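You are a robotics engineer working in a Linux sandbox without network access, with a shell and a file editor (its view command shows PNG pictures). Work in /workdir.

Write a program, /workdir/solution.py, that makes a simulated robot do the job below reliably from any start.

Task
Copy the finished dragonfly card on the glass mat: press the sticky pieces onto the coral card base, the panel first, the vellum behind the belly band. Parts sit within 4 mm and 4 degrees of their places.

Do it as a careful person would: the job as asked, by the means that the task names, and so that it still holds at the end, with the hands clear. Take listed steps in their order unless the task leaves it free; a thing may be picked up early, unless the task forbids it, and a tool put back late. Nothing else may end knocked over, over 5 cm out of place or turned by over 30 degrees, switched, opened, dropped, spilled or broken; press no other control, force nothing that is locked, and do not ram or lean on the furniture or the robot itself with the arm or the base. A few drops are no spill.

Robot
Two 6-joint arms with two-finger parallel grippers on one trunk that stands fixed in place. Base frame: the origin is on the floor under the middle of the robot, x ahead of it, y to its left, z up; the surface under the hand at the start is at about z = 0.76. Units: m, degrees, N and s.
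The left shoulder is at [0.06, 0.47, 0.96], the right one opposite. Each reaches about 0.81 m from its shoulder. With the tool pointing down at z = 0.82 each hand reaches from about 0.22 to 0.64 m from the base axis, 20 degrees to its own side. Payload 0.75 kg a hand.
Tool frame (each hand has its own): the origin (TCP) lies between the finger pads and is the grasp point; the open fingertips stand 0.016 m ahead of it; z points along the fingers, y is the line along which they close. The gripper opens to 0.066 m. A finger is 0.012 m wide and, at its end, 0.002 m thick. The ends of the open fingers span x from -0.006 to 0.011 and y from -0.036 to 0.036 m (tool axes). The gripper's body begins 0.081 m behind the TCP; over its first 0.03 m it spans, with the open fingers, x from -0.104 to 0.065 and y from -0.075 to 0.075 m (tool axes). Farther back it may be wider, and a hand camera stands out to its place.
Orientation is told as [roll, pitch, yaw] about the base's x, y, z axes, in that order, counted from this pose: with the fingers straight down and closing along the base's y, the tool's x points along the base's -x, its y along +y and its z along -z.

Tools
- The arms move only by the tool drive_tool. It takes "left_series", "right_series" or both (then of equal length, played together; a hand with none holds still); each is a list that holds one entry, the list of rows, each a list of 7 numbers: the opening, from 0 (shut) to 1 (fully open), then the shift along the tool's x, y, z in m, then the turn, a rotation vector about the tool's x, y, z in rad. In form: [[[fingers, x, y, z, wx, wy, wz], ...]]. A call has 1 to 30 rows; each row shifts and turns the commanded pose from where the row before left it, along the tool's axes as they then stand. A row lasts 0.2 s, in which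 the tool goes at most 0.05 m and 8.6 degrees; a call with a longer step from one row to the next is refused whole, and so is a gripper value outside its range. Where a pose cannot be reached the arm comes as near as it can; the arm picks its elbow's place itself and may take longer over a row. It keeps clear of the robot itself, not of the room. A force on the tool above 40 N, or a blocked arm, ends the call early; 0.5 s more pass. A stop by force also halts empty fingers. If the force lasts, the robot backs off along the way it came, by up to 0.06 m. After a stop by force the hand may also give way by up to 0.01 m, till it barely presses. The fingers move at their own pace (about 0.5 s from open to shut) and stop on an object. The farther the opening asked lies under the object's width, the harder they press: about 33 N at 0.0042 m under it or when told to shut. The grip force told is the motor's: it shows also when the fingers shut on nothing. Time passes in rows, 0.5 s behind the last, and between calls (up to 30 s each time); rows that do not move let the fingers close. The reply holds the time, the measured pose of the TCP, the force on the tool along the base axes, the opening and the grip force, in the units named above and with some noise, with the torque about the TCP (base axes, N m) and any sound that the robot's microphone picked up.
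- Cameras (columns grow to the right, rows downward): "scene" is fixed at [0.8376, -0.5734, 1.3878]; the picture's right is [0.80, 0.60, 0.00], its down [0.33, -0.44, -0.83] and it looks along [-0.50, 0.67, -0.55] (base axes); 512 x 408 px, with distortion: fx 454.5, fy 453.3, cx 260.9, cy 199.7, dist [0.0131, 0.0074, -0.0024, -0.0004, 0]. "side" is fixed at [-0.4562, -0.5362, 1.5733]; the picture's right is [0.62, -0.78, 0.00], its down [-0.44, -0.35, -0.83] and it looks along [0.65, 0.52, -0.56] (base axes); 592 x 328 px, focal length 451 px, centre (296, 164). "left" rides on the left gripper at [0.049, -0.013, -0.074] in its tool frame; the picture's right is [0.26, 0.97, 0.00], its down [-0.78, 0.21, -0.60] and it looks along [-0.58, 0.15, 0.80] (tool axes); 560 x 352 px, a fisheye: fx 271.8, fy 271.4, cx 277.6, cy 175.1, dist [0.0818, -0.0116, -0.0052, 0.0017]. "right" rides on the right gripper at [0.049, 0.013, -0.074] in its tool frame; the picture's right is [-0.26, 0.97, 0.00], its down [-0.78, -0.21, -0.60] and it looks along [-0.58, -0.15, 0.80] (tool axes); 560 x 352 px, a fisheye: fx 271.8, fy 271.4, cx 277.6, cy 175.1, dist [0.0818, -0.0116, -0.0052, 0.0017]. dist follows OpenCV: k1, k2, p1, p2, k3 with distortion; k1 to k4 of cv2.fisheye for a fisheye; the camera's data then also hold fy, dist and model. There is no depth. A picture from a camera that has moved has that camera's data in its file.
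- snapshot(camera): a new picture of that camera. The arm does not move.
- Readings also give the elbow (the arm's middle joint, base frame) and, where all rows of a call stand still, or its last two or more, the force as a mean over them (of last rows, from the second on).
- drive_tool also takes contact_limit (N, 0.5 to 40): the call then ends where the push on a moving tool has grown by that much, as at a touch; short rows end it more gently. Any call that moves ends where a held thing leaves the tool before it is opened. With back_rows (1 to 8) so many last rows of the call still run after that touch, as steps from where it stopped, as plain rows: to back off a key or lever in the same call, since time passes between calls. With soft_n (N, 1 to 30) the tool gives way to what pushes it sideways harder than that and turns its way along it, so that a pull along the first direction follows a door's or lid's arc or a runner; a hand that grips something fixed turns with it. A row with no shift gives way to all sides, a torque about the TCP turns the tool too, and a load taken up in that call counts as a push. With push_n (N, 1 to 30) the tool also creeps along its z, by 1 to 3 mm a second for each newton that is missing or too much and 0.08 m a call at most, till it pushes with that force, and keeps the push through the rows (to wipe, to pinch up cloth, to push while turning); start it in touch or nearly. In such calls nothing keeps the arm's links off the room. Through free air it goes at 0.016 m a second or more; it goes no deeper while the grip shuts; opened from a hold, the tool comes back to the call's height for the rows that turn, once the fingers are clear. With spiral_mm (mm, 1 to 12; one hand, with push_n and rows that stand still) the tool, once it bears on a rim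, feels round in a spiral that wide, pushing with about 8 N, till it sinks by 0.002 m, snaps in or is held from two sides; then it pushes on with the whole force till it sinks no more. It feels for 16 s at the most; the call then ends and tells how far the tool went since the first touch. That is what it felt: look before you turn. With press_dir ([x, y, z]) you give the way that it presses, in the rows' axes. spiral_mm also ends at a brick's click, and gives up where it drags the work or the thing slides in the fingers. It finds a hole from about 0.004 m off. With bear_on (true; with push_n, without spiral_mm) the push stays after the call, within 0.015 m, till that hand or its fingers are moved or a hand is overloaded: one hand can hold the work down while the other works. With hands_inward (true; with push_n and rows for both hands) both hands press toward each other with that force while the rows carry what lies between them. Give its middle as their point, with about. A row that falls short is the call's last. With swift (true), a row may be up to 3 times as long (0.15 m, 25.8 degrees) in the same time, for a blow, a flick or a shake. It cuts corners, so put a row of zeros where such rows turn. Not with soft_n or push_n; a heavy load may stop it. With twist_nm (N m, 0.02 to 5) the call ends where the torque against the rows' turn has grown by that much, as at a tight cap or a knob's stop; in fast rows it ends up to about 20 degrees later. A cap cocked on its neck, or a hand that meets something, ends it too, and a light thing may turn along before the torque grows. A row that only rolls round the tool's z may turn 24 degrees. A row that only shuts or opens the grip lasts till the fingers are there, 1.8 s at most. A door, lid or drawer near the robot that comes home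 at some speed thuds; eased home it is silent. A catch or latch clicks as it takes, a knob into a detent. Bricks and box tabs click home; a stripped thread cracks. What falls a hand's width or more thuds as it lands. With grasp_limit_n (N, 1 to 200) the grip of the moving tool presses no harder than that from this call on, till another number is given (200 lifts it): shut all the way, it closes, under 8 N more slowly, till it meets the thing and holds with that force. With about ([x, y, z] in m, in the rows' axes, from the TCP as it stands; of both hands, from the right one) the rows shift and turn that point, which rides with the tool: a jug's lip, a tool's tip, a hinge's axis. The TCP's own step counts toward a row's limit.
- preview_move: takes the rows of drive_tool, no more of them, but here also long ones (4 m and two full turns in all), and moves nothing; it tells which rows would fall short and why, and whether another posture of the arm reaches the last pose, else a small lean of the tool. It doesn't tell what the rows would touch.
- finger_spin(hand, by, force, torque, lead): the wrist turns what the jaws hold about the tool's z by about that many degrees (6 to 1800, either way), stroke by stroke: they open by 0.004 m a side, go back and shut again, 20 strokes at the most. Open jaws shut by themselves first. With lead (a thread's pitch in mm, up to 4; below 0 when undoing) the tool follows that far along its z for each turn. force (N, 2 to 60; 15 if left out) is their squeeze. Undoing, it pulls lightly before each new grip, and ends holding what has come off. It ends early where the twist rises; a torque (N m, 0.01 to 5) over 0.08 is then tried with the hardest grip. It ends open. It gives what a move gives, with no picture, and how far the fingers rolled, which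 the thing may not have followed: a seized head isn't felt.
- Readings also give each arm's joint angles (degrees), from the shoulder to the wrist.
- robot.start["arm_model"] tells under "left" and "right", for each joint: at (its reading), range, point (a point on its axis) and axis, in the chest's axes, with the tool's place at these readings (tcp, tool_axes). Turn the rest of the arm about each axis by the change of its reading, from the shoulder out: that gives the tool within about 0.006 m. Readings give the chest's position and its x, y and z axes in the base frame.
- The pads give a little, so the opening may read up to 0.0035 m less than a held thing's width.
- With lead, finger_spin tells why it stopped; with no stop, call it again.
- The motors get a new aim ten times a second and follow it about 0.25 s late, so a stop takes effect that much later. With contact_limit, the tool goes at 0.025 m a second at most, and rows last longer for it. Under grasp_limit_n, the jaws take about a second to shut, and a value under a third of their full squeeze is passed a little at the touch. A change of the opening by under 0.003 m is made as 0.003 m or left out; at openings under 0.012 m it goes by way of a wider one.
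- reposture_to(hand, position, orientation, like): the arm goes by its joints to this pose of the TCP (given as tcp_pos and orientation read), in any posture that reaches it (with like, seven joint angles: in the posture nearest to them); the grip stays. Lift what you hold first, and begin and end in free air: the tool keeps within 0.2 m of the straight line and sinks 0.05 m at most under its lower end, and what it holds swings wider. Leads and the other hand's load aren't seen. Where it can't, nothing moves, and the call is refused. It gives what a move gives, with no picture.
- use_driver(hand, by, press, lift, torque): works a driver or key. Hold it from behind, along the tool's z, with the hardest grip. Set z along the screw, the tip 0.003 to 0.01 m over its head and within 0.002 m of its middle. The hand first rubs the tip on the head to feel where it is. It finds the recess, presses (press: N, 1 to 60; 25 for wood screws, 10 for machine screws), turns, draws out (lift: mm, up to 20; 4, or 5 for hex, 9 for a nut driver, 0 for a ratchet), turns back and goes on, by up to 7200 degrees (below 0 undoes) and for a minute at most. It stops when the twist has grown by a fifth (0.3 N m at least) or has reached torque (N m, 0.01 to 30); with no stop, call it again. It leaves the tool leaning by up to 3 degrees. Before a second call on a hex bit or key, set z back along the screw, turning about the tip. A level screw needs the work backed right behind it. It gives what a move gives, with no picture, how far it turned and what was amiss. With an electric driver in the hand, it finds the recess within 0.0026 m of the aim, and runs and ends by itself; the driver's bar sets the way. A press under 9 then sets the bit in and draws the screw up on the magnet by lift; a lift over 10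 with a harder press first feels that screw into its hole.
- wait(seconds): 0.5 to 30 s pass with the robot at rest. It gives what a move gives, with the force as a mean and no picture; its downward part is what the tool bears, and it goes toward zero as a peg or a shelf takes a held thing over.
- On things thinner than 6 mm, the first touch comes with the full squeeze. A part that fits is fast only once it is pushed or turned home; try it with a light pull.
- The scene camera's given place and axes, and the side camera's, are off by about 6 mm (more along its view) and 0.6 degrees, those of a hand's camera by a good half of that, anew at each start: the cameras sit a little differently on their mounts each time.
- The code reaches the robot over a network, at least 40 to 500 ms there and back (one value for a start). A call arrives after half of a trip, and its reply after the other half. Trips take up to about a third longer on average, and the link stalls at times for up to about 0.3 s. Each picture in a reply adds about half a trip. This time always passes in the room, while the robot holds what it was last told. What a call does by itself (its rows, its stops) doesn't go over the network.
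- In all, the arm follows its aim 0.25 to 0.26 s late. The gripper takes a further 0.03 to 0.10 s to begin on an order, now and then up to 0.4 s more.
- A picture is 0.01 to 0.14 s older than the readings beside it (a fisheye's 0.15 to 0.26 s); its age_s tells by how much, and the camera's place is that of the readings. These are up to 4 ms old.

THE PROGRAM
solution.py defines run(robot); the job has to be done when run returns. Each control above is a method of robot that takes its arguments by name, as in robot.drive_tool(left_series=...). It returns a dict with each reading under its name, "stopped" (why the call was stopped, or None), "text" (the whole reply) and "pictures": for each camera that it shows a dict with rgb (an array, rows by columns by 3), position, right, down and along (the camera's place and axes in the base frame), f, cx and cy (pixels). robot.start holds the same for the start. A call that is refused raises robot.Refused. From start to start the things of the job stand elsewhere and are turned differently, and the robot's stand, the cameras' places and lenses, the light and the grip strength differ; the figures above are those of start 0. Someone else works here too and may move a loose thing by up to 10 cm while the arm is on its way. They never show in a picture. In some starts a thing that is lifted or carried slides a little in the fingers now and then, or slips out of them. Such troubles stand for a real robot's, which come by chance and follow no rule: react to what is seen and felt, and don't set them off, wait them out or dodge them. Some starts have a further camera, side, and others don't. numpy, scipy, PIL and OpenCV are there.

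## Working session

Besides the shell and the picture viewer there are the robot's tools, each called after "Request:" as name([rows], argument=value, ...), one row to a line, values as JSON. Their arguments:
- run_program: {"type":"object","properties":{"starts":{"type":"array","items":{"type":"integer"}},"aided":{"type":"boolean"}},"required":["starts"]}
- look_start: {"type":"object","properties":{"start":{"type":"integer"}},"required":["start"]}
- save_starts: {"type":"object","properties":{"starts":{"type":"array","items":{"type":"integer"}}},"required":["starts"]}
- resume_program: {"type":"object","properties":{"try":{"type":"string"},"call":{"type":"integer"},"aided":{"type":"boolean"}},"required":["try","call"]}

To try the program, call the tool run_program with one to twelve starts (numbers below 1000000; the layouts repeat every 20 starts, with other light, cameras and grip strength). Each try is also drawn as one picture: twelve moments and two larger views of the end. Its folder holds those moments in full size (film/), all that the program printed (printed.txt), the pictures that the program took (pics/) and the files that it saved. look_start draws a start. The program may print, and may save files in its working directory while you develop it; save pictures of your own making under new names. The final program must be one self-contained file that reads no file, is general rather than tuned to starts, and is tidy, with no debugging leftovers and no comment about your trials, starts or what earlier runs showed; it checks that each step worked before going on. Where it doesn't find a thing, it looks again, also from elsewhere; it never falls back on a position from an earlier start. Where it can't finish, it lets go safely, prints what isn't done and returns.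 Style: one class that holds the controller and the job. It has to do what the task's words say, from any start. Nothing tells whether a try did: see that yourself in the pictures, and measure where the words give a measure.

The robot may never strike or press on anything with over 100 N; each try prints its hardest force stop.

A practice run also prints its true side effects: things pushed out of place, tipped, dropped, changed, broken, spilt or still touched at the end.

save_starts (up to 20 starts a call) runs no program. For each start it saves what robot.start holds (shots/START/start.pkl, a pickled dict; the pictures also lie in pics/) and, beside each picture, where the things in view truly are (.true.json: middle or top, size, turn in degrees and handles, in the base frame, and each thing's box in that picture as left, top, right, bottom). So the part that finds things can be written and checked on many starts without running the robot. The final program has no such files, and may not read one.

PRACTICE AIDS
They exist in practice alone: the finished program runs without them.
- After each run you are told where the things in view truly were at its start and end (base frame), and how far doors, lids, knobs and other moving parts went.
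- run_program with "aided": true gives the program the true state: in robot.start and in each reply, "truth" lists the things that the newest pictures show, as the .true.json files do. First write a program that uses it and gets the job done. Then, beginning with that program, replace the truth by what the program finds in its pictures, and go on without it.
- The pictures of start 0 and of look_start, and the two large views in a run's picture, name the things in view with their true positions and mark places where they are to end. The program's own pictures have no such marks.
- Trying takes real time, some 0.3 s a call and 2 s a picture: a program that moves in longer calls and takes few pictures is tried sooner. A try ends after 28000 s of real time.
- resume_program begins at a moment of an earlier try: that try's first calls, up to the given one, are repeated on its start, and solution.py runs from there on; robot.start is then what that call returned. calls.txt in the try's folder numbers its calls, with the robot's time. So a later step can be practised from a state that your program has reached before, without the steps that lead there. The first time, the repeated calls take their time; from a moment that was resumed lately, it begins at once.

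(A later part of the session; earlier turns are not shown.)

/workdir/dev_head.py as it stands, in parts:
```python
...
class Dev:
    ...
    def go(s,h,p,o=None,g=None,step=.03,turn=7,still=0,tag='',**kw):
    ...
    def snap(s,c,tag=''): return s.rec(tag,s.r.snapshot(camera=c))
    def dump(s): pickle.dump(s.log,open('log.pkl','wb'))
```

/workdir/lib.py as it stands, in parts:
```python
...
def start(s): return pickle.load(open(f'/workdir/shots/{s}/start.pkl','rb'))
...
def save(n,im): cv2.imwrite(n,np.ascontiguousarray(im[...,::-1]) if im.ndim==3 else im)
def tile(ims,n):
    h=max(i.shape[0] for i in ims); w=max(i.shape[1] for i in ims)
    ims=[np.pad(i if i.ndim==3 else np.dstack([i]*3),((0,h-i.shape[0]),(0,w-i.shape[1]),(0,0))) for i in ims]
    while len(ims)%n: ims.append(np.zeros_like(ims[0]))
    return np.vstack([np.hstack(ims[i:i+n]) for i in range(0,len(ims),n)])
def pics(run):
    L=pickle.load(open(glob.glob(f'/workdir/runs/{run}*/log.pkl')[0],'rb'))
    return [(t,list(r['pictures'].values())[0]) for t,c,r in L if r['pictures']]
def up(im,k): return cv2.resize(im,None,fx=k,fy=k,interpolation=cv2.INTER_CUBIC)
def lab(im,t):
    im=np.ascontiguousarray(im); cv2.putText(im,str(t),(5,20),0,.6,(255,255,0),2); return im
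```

View /workdir/v/a.png

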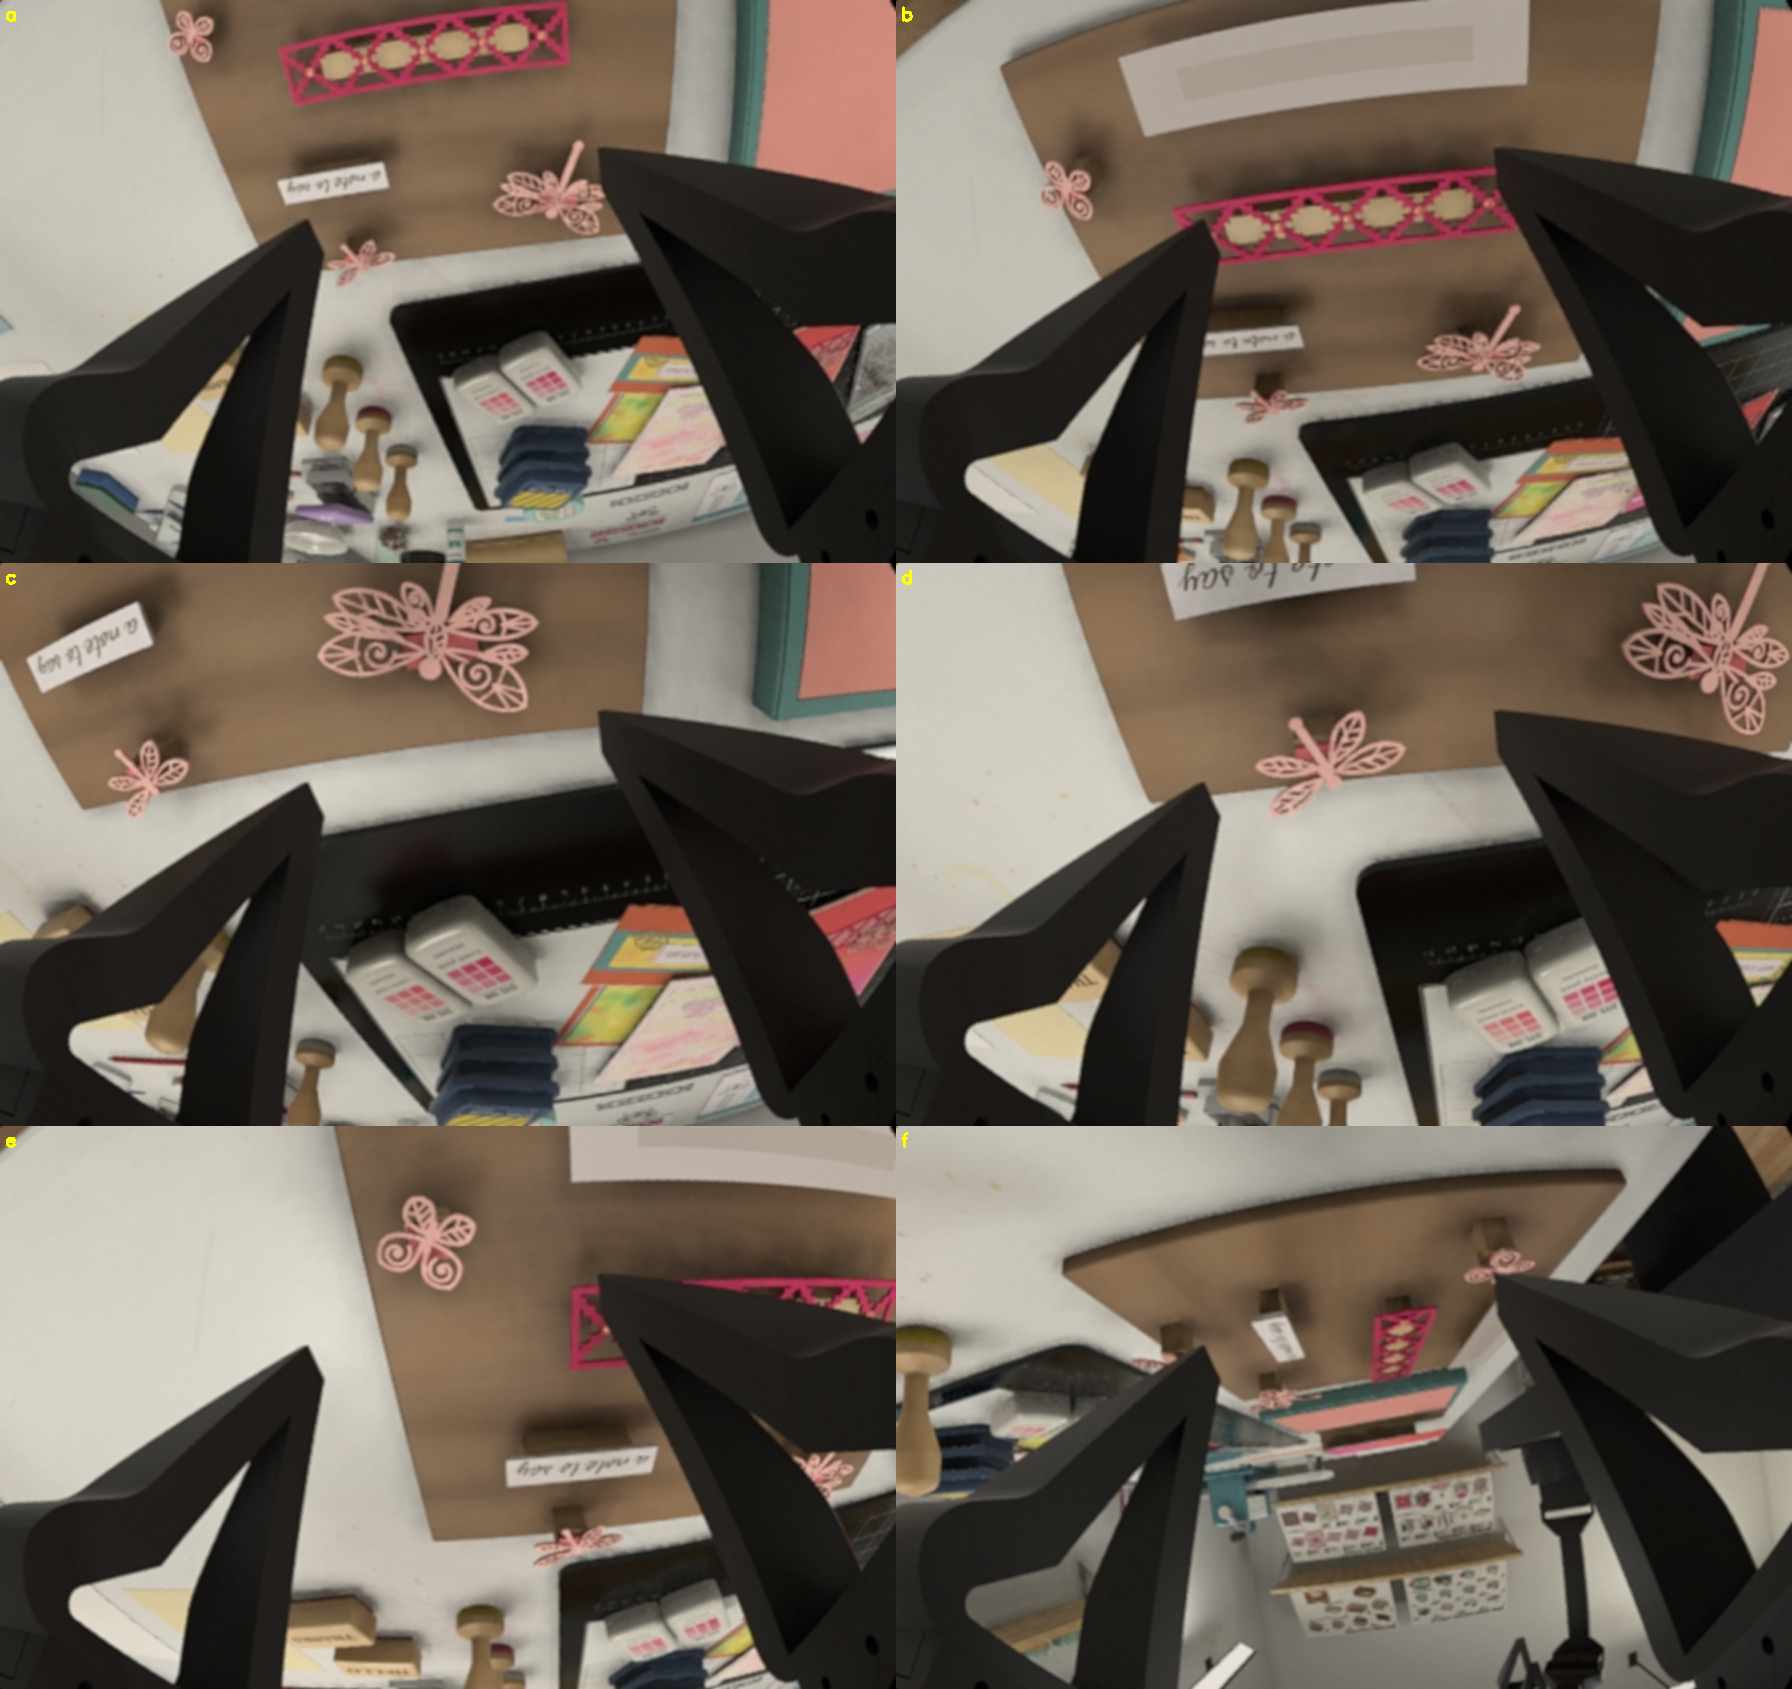

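View /workdir/v/b.png

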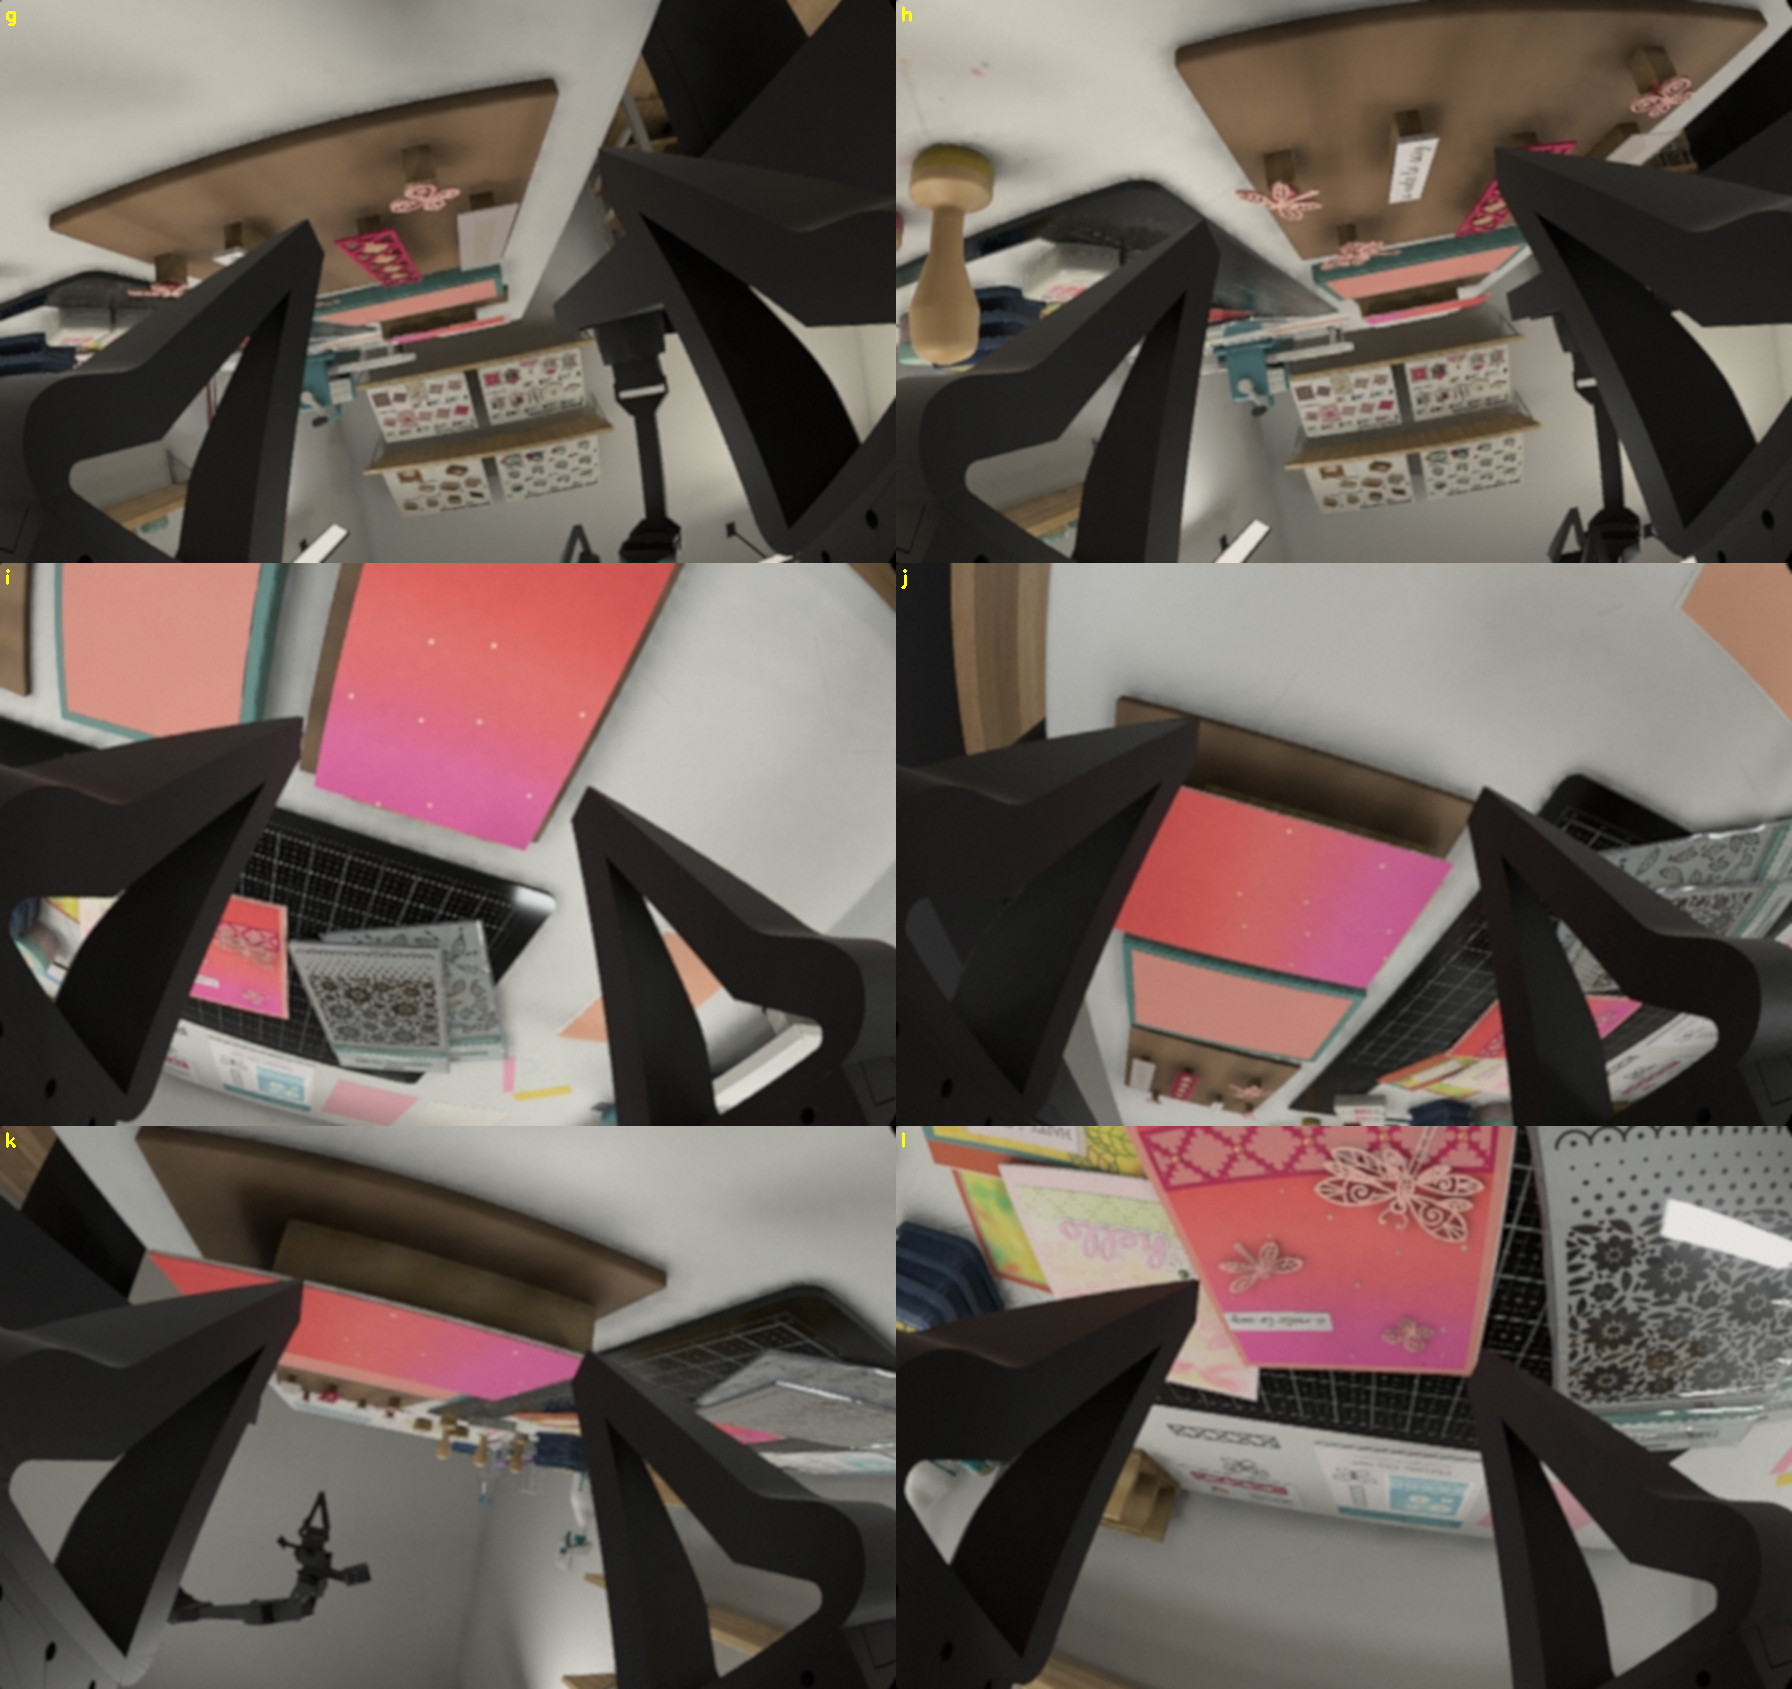

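```bash
cd /workdir; cat > e3.py <<'E'
def run(robot):
    d=Dev(robot)
    d.log.append(('start',None,robot.start))
    def v(h,p,o,tag,snap=True,**k):
        d.go(h,p,o,tag=tag,still=2,**k)
        if snap: d.snap(h,tag)
    d.go('left',[.33,.36,1.0],[0,0,0])
    rng=np.random.default_rng(0)
    for i,(p,o) in enumerate([([.36,.10,.92],[0,0,0]),([.36,.10,.86],[0,0,0]),([.36,.10,.82],[0,0,0]),([.33,.10,.82],[0,0,0]),([.37,.10,.82],[0,0,0]),
              ([.37,.08,.82],[0,0,0]),([.37,.12,.82],[0,0,0]),([.37,.10,.84],[0,0,0]),([.37,.10,.84],[0,0,45]),([.37,.10,.84],[0,0,90]),([.37,.09,.84],[0,0,140]),([.37,.10,.84],[0,0,90]),
              ([.35,.10,.86],[0,20,0]),([.35,.10,.86],[0,-15,0]),([.35,.10,.86],[15,0,0]),([.35,.10,.86],[-15,0,0]),([.35,.10,.86],[0,0,-60])]):
        v('right',p,o,'c%d'%i)
    p=np.array([.36,.08,.85]); v('right',p,[0,0,0],'h',False)
    for ax in (2,0,1):
        for s in [1]*8+[-1]*10+[1]*2:
            p=p.copy(); p[ax]+=s*(.003 if ax==2 else .002); v('right',p,[0,0,0],'h%d'%ax,False)
    for g in (.75,.5,.25,0,1):
        d.go('right',[.36,.10,.82],[0,0,0],g=g,still=4,tag='g'); d.snap('right','g%.2f'%g)
    d.dump()
E
cat dev_head.py e3.py > solution.py
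```

```text
(no output)
```

Request:
run_program(starts=[0])

```text
start 0: the program ran to its end; ended at 166 s after 106 calls; force stops 0; side effects: none; picture: runs/005_start0/film.png
truly, at the start (base frame, m): embossed coral panel middle [0.377, 0.284, 0.799], turned -90.0 degrees; vellum strip middle [0.296, -0.127, 0.782], turned -95.0 degrees; pearled belly band middle [0.351, -0.132, 0.783], turned -95.0 degrees; sentiment label middle [0.401, -0.192, 0.783], turned -95.0 degrees; die-cut butterfly middle [0.312, -0.227, 0.784], turned -95.0 degrees; small dragonfly middle [0.45, -0.194, 0.784], turned -95.0 degrees; large dragonfly middle [0.432, -0.088, 0.784], turned -95.0 degrees; topper board middle [0.371, -0.134, 0.771], turned -95.0 degrees; coral card base middle [0.385, 0.1, 0.777], turned -90.0 degrees; card platform middle [0.385, 0.1, 0.769], turned -90.0 degrees; yellow blending tool middle [0.56, -0.255, 0.796], turned -90.0 degrees; pink dye pad lid middle [0.586, -0.105, 0.778], turned -67.0 degrees; pink dye ink pad middle [0.586, -0.105, 0.773], turned -67.0 degrees; coral dye pad lid middle [0.602, -0.143, 0.778], turned -67.0 degrees; panel board middle [0.377, 0.284, 0.779], turned -90.0 degrees; coral dye ink pad middle [0.602, -0.143, 0.773], turned -67.0 degrees
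truly, at the end (base frame, m): embossed coral panel middle [0.377, 0.284, 0.799], turned -90.0 degrees; vellum strip middle [0.296, -0.127, 0.782], turned -95.0 degrees; pearled belly band middle [0.351, -0.132, 0.783], turned -95.0 degrees; sentiment label middle [0.401, -0.192, 0.783], turned -95.0 degrees; die-cut butterfly middle [0.312, -0.227, 0.784], turned -95.0 degrees; small dragonfly middle [0.45, -0.194, 0.784], turned -95.0 degrees; large dragonfly middle [0.432, -0.088, 0.784], turned -95.0 degrees; coral card base middle [0.385, 0.1, 0.777], turned -90.0 degrees; card platform middle [0.385, 0.1, 0.769], turned -90.0 degrees; topper board middle [0.371, -0.134, 0.771], turned -95.0 degrees; panel board middle [0.377, 0.284, 0.779], turned -90.0 degrees; pink dye pad lid middle [0.586, -0.105, 0.778], turned -67.0 degrees; pink dye ink pad middle [0.586, -0.105, 0.773], turned -67.0 degrees; orange card flap middle [0.634, 0.026, 0.768], turned to -0.0 degrees (shut 0.0, open 178.0); coral dye pad lid middle [0.602, -0.143, 0.778], turned -67.0 degrees; coral dye ink pad middle [0.602, -0.143, 0.773], turned -67.0 degrees
truly, parts that move: orange card flap turns from 0 (shut) to 178 (open) degrees: -0 at the start, -0 to -0 on the way, -0 at the end
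, 60.3] F [6.0, 8.8, -1.0] w 0.0659 0.1 None [] t 132.3 0.8s
h1 right cmd [0.36  0.094 0.85 ] [0. 0. 0.] got [0.3599, 0.029, 0.8604] [3.8, -12.4, 60.3] F [6.2, 10.2, -1.1] w 0.0659 0.0 None [] t 133.8 0.9s
h1 right cmd [0.36  0.092 0.85 ] [0. 0. 0.] got [0.3609, 0.0285, 0.8606] [3.8, -12.4, 60.3] F [1.9, 4.6, -2.2] w 0.0659 0.0 None [] t 135.4 1.1s
h1 right cmd [0.36 0.09 0.85] [0. 0. 0.] got [0.3632, 0.0271, 0.861] [3.7, -12.5, 60.3] F [4.1, 7.7, -2.0] w 0.0659 0.1 None [] t 137.0 0.8s
h1 right cmd [0.36  0.088 0.85 ] [0. 0. 0.] got [0.364, 0.0267, 0.8612] [3.7, -12.5, 60.3] F [1.3, 3.8, -1.9] w 0.0659 0.0 None [] t 138.6 0.8s
h1 right cmd [0.36  0.086 0.85 ] [0. 0. 0.] got [0.3663, 0.0252, 0.8615] [3.7, -12.5, 60.3] F [0.7, 3.7, -2.3] w 0.0659 0.0 None [] t 140.2 0.8s
h1 right cmd [0.36  0.084 0.85 ] [0. 0. 0.] got [0.3682, 0.0243, 0.8618] [3.7, -12.6, 60.3] F [1.3, 4.1, -1.2] w 0.0659 0.1 None [] t 141.8 0.8s
h1 right cmd [0.36  0.082 0.85 ] [0. 0. 0.] got [0.3696, 0.0236, 0.8622] [3.7, -12.6, 60.3] F [-1.1, 0.3, -1.8] w 0.0659 0.1 None [] t 143.4 1.2s
h1 right cmd [0.36 0.08 0.85] [0. 0. 0.] got [0.3719, 0.0222, 0.8627] [3.7, -12.7, 60.3] F [-5.2, -6.8, -2.5] w 0.0659 0.1 None [] t 144.9 0.8s
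h1 right cmd [0.36  0.078 0.85 ] [0. 0. 0.] got [0.374, 0.0214, 0.8631] [3.7, -12.8, 60.3] F [-0.7, 0.0, -2.7] w 0.0659 0.0 None [] t 146.5 0.8s
h1 right cmd [0.36  0.076 0.85 ] [0. 0. 0.] got [0.3759, 0.0203, 0.8635] [3.7, -12.8, 60.3] F [-0.3, 0.3, -2.0] w 0.0659 0.0 None [] t 148.1 0.7s
h1 right cmd [0.36  0.078 0.85 ] [0. 0. 0.] got [0.3759, 0.0203, 0.8637] [3.7, -12.9, 60.3] F [2.7, 2.7, -1.1] w 0.0659 0.0 None [] t 149.7 0.8s
h1 right cmd [0.36 0.08 0.85] [0. 0. 0.] got [0.374, 0.0216, 0.8636] [3.8, -12.9, 60.3] F [2.1, 2.8, -1.0] w 0.0659 0.1 None [] t 151.3 1.1s
g right cmd [0.36 0.1  0.82] [0. 0. 0.] got [0.3579, 0.039, 0.8481] [3.5, -13.6, 60.4] F [-8.4, -12.2, 1.6] w 0.05 0.0 None [] t 153.5 1.1s
g right cmd [0.36 0.1  0.82] [0. 0. 0.] got [0.3585, 0.0406, 0.8472] [3.5, -13.8, 60.4] F [-7.7, -11.7, 1.4] w 0.0331 0.0 None [] t 156.4 1.2s
g right cmd [0.36 0.1  0.82] [0. 0. 0.] got [0.3585, 0.0407, 0.8469] [3.5, -13.8, 60.4] F [-0.8, -0.6, 2.8] w 0.0169 0.0 None [] t 159.3 1.2s
g right cmd [0.36 0.1  0.82] [0. 0. 0.] got [0.3585, 0.0406, 0.8466] [3.5, -13.8, 60.4] F [-1.1, -2.8, 2.0] w 0.0 25.9 None [] t 162.2 1.1s
g right cmd [0.36 0.1  0.82] [0. 0. 0.] got [0.3584, 0.0406, 0.8462] [3.5, -13.7, 60.4] F [-2.3, -2.3, 1.8] w 0.0657 0.1 None [] t 165.2 1.5s
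```

```bash
cd /workdir; head -20 runs/005_start0/printed.txt | cut -c1-170; python3 -c "
from lib import *
L=pickle.load(open('runs/005_start0/log.pkl','rb'))
for t,c,r in L:
    if t in('c9','c10') and 'right_tcp_pos' in r: print(t,r['right_joint angles'],[k for k in r if k not in L[1][2]], r['text'][:60], r['text'][-200:])
"
```

```text
 left cmd [0.33 0.36 1.  ] [0. 0. 0.] got [0.3306, 0.3587, 0.9971] [-0.1, 1.1, -0.1] F [10.9, -4.4, 3.1] w 0.0659 0.0 None [] t 2.6 1.5s
c0 right cmd [0.36 0.1  0.92] [0. 0. 0.] got [0.3508, 0.0234, 0.9577] [0.2, -0.1, -0.1] F [-6.3, -9.8, -0.5] w 0.0659 0.1 None [] t 5.1 1.3s
c1 right cmd [0.36 0.1  0.86] [0. 0. 0.] got [0.3472, 0.0206, 0.874] [-1.9, 1.1, -0.1] F [13.4, 23.3, 0.3] w 0.0659 0.1 None [] t 7.8 1.1s
c2 right cmd [0.36 0.1  0.82] [0. 0. 0.] got [0.3481, 0.0231, 0.8491] [-0.6, 0.4, -0.1] F [6.4, 10.9, 1.4] w 0.0659 0.1 None [] t 10.2 1.0s
c3 right cmd [0.33 0.1  0.82] [0. 0. 0.] got [0.3164, 0.0214, 0.8353] [-2.0, 0.9, 0.1] F [10.7, 19.5, -3.1] w 0.0659 0.1 None [] t 12.6 1.0s
c4 right cmd [0.37 0.1  0.82] [0. 0. 0.] got [0.3561, 0.0259, 0.8573] [0.0, -0.1, 0.0] F [-11.0, -18.9, -1.1] w 0.0659 0.0 None [] t 15.0 1.1s
c5 right cmd [0.37 0.08 0.82] [0. 0. 0.] got [0.3541, 0.0039, 0.8337] [-1.9, 1.1, 0.0] F [12.2, 19.9, -2.9] w 0.0659 0.0 None [] t 17.3 1.0s
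c6 right cmd [0.37 0.12 0.82] [0. 0. 0.] got [0.3587, 0.0458, 0.8567] [0.0, -0.2, 0.2] F [-8.5, -16.7, 0.3] w 0.0659 0.0 None [] t 19.8 1.0s
c7 right cmd [0.37 0.1  0.84] [0. 0. 0.] got [0.354, 0.0241, 0.853] [-2.1, 1.1, 0.0] F [13.6, 24.0, -0.6] w 0.0659 0.0 None [] t 22.1 1.0s
c8 right cmd [0.37 0.1  0.84] [ 0.  0. 45.] got [0.3557, 0.0211, 0.8559] [-0.5, 1.9, 45.0] F [1.6, 3.1, -3.8] w 0.0659 0.1 None [] t 25.8 1.6s
c9 right cmd [0.37 0.1  0.84] [ 0.  0. 90.] got [0.3566, 0.0219, 0.8576] [0.7, 1.5, 89.9] F [13.1, 19.6, -0.4] w 0.0659 0.0 None [] t 29.3 1.5s
c10 right cmd [0.37 0.09 0.84] [  0.   0. 140.] got [0.3553, 0.0122, 0.8537] [2.1, 0.5, 139.8] F [12.6, 19.9, -2.0] w 0.0659 0.0 None [] t 33.0 1.7s
c11 right cmd [0.37 0.1  0.84] [ 0.  0. 90.] got [0.3589, 0.0237, 0.8776] [-0.2, -0.2, 90.5] F [-12.2, -18.1, -0.5] w 0.0659 0.0 None [] t 36.6 2.0s
c12 right cmd [0.35 0.1  0.86] [ 0. 20.  0.] got [0.3503, 0.023, 0.8834] [3.2, 5.9, 61.7] F [-3.4, -6.8, 0.5] w 0.0659 0.0 None [] t 39.3 1.2s
c13 right cmd [0.35 0.1  0.86] [  0. -15.   0.] got [0.3493, 0.0206, 0.8624] [4.2, -26.9, 59.3] F [8.9, 13.8, -2.8] w 0.0659 0.1 None [] t 42.6 1.5s
c14 right cmd [0.35 0.1  0.86] [15.  0.  0.] got [0.3495, 0.022, 0.8838] [18.4, -14.2, 60.3] F [-10.4, -11.5, -1.5] w 0.0659 0.0 None [] t 45.4 1.3s
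c15 right cmd [0.35 0.1  0.86] [-15.   0.   0.] got [0.3502, 0.0209, 0.8708] [-11.6, -12.9, 60.6] F [-0.7, -1.8, -3.0] w 0.0659 0.1 None [] t 48.5 1.4s
c16 right cmd [0.35 0.1  0.86] [  0.   0. -60.] got [0.349, 0.0219, 0.8681] [12.6, -3.2, 0.6] F [5.1, 9.6, -0.7] w 0.0659 0.1 None [] t 52.4 2.0s
h right cmd [0.36 0.08 0.85] [0. 0. 0.] got [0.3734, 0.0241, 0.8761] [3.7, -14.0, 60.2] F [-10.1, -14.1, 0.2] w 0.0659 0.0 None [] t 56.3 2.3s
h2 right cmd [0.36  0.08  0.853] [0. 0. 0.] got [0.3734, 0.024, 0.876] [3.7, -13.9, 60.2] F [-1.1, -0.3, 0.2] w 0.0659 0.1 None [] t 57.9 1.1s
c9 [58.9, 55.5, 0.0, 39.0, -0.1, 87.1, -31.0] ['left_mean force', 'right_mean force', "right joints allow a turn about the tool's z of"] time_s: 29.3
left_tcp_pos: [0.329, 0.3606, 0.9977]
left_orie ow: [0.2051, -0.2291, 1.0811]
right joints allow a turn about the tool's z of: [200.0, -140.0]
chest position: [0.0001, -0.0001, 0.9601]
chest axes: [[1.0, 0.0, 0.0], [0.0, 1.0, 0.0], [0.0, 0.0, 1.0]]
c10 [58.6, 53.1, 0.0, 44.5, -0.2, 84.6, -81.2] ['left_mean force', 'right_mean force', "right joints allow a turn about the tool's z of"] time_s: 33.0
left_tcp_pos: [0.329, 0.3606, 0.998]
left_orien lbow: [0.2038, -0.235, 1.0929]
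right joints allow a turn about the tool's z of: [250.0, -90.0]
chest position: [0.0001, -0.0001, 0.9601]
chest axes: [[1.0, 0.0, 0.0], [0.0, 1.0, 0.0], [0.0, 0.0, 1.0]]
```

```bash
cd /workdir; cat > kin.py <<'E'
import numpy as np
from scipy.spatial.transform import Rotation as Rot
R0=np.diag([-1.,1.,-1.])
def rpy2R(o): return Rot.from_euler('xyz',o,degrees=True).as_matrix()@R0
def R2rpy(R): return Rot.from_matrix(R@R0.T).as_euler('xyz',degrees=True)
def mk(R,p):
    T=np.eye(4);T[:3,:3]=R;T[:3,3]=p;return T
def rv2R(v):
    t=np.sqrt(v[0]**2+v[1]**2+v[2]**2)
    K=np.array([[0,-v[2],v[1]],[v[2],0,-v[0]],[-v[1],v[0],0]])
    if t<1e-9: return np.eye(3)+K
    return np.eye(3)+np.sin(t)/t*K+(1-np.cos(t))/t**2*K@K
def R2rv(R): return Rot.from_matrix(R).as_rotvec()
inv=np.linalg.inv
J6=[0,1,3,4,5,6]
class Arm:
    def __init__(s,start,h):
        m=start['arm_model'][h]; c=np.array(start['chest position']); c=np.array([0,0,.96])
        s.q0=np.radians(np.array(m['at'])[J6]); s.lim=np.radians(np.array(m['range'])[J6])
        s.pt=np.array(m['point'])[J6]+c; ax=np.array(m['axis'])[J6]; s.ax=ax/np.linalg.norm(ax,axis=1)[:,None]
        s.T0=mk(Rot.from_matrix(np.array(m['tool_axes']).T).as_matrix(),np.array(m['tcp'])+c)
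    def fk(s,q,jac=False):
        T=np.eye(4); P=[];A=[]
        for i in range(6):
            P.append(T[:3,:3]@s.pt[i]+T[:3,3]);A.append(T[:3,:3]@s.ax[i])
            R=rv2R(s.ax[i]*(q[i]-s.q0[i])); T=T@mk(R,s.pt[i]-R@s.pt[i])
        T=T@s.T0
        if not jac: return T
        A=np.array(A);P=np.array(P)
        return T,np.hstack([np.cross(A,T[:3,3]-P),A]).T,P
    def ik(s,T,q):
        q=np.array(q,float)
        for i in range(60):
            F,J,_=s.fk(q,True)
            e=np.r_[T[:3,3]-F[:3,3],R2rv(T[:3,:3]@F[:3,:3].T)]
            if np.abs(e).max()<1e-6: break
            dq=np.linalg.solve(J.T@J+1e-6*np.eye(6),J.T@e); dq*=min(1,.3/np.abs(dq).max())
            q=np.clip(q+dq,s.lim[:,0],s.lim[:,1])
        return q,np.abs(e).max()
def readT(r,h): return mk(rpy2R(r[h+'_orientation']),r[h+'_tcp_pos'])
def readq(r,h): return np.radians(np.array(r[h+'_joint angles'])[J6])
E
python3 -c "
from lib import *; from kin import *
np.set_printoptions(precision=2,suppress=True,linewidth=200)
st=start(0)
L=pickle.load(open('runs/004_start0/log.pkl','rb'))
for t,c,r in L:
    if 'right_tcp_pos' not in r: continue
    h='right' if r['time_s']<32 else 'left'
    A=Arm(st,h); q=readq(r,h); F=A.fk(q); T=readT(r,h)
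    qc,e=A.ik(mk(c[h][1],c[h][0]),q)
    print(t.ljust(2),h[0],'fkerr',(F[:3,3]-T[:3,3])*1e3,np.degrees(R2rv(F[:3,:3]@T[:3,:3].T)),'q',np.degrees(q),'q-qc',np.degrees(q-qc))
A=Arm(st,'right')
for e in range(0,30,2):
    q=A.q0.copy();q[2]=np.radians(e);_,_,P=A.fk(q,True);print(e,round(np.linalg.norm(P[4]-P[1]),4),end='; ')
print(np.linalg.norm(P[4]-A.fk(q)[:3,3]))
"
```

```text
a  r fkerr [-0.11 -0.5  -0.2 ] [-0.13  0.01 -0.04] q [47.8 24.2 85.7  0.  69.6 47.7] q-qc [ 0.17 -0.65 -0.44 -0.04  0.56  0.13]
b  r fkerr [0.47 0.09 0.51] [ 0.1  -0.05 -0.04] q [52.4 24.1 98.7  0.  56.7 52.3] q-qc [-0.18 -0.61 -0.62 -0.05  0.7  -0.21]
c  r fkerr [-0.53  0.4   0.45] [0.04 0.04 0.03] q [43.7 47.9 57.9  0.1 74.1 43.5] q-qc [ 0.18 -0.55 -0.05  0.07  0.46  0.03]
d  r fkerr [0.01 0.33 0.41] [ 0.03 -0.01 -0.05] q [35.9 36.2 83.8  0.2 61.9 35.7] q-qc [ 0.23  2.05 -0.99  0.17  0.79  0.09]
e  r fkerr [0.13 0.01 0.09] [-0.03 -0.01  0.02] q [ 42.2  17.9 115.    0.2  48.5  41.9] q-qc [-0.01  1.44 -0.63  0.16  0.56 -0.23]
   r fkerr [ 0.08 -0.13 -0.05] [-0.04  0.05  0.02] q [ 28.8  10.3 115.2   0.6  56.  -61.4] q-qc [ 0.04  1.47  0.08  0.65 -0.07 -0.15]
f  r fkerr [-0.15  0.1  -0.08] [ 0.02  0.03 -0.01] q [   7.4   18.4  128.5   67.3   50.3 -136.7] q-qc [ 0.26 -0.29 -0.57  0.69  0.5  -0.52]
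g  r fkerr [-0.36  0.06 -0.1 ] [ 0.02 -0.03  0.08] q [   9.2   13.6  141.2   73.9   47.6 -144.1] q-qc [ 0.38  1.46 -0.59  0.93  0.7  -0.57]
h  r fkerr [-0.07 -0.25 -0.16] [ 0.03 -0.01 -0.02] q [   9.2   25.6  115.    63.5   52.2 -128.2] q-qc [ 0.17 -0.38  0.24  0.92  0.38 -0.83]
   r fkerr [-0.42 -0.02 -0.12] [0.09 0.01 0.  ] q [ 28.3   2.9 108.9   0.7  68.6  28. ] q-qc [-0.43  0.22  0.65  0.67 -0.52 -0.68]
i  l fkerr [-0.42 -0.11 -0.47] [ 0.    0.06 -0.04] q [ 30.6   7.7 106.9   0.5  64.8  30.3] q-qc [-0.1  -0.43 -0.41  0.47  0.19 -0.35]
j  l fkerr [-0.01  0.11  0.03] [ 0.    0.   -0.01] q [  8.7   3.2 119.9   1.   58.1 -81.7] q-qc [-0.2   1.39 -0.13  1.05 -0.08 -0.58]
k  l fkerr [-0.34  0.29 -0.17] [ 0.01  0.04 -0.02] q [ -12.3   20.2  125.5   53.5   60.2 -141.3] q-qc [ 0.25 -0.23 -0.2   0.62  0.32 -0.24]
   l fkerr [-0.57 -0.29 -0.21] [0.03 0.08 0.01] q [ 12.    1.3 117.7   1.2  62.2 -33.5] q-qc [-0.36  0.8   0.43  1.23 -0.08 -0.82]
l  l fkerr [-0.12 -0.07  0.29] [-0.   -0.07 -0.  ] q [27.2 59.  35.1 -2.6 61.4  8.1] q-qc [-0.32 -0.06 -0.06  1.01  0.33 -0.42]
m  l fkerr [ 0.21  0.35 -0.2 ] [-0.01 -0.06 -0.02] q [26.7 71.5 16.1 -2.4 68.9  7.3] q-qc [  0.06   1.5   14.1    0.45 -10.15   0.78]
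0 0.603; 2 0.604; 4 0.6047; 6 0.6053; 8 0.6057; 10 0.6059; 12 0.6059; 14 0.6058; 16 0.6054; 18 0.6049; 20 0.6042; 22 0.6033; 24 0.6022; 26 0.6009; 28 0.5995; 0.19971204270148582
```

```bash
cd /workdir; python3 -c "
from lib import *
P=pics('005')
print([t for t,p in P])
g=lambda im:(255*(im/255.)**.6).astype(np.uint8)
save('v/a.png',tile([lab(up(g(p['rgb']),1.7),t) for t,p in [P[-5],P[-3],P[-2],P[-1]]],2))
"
```

```text
['start', 'c0', 'c1', 'c2', 'c3', 'c4', 'c5', 'c6', 'c7', 'c8', 'c9', 'c10', 'c11', 'c12', 'c13', 'c14', 'c15', 'c16', 'g0.75', 'g0.50', 'g0.25', 'g0.00', 'g1.00']
```

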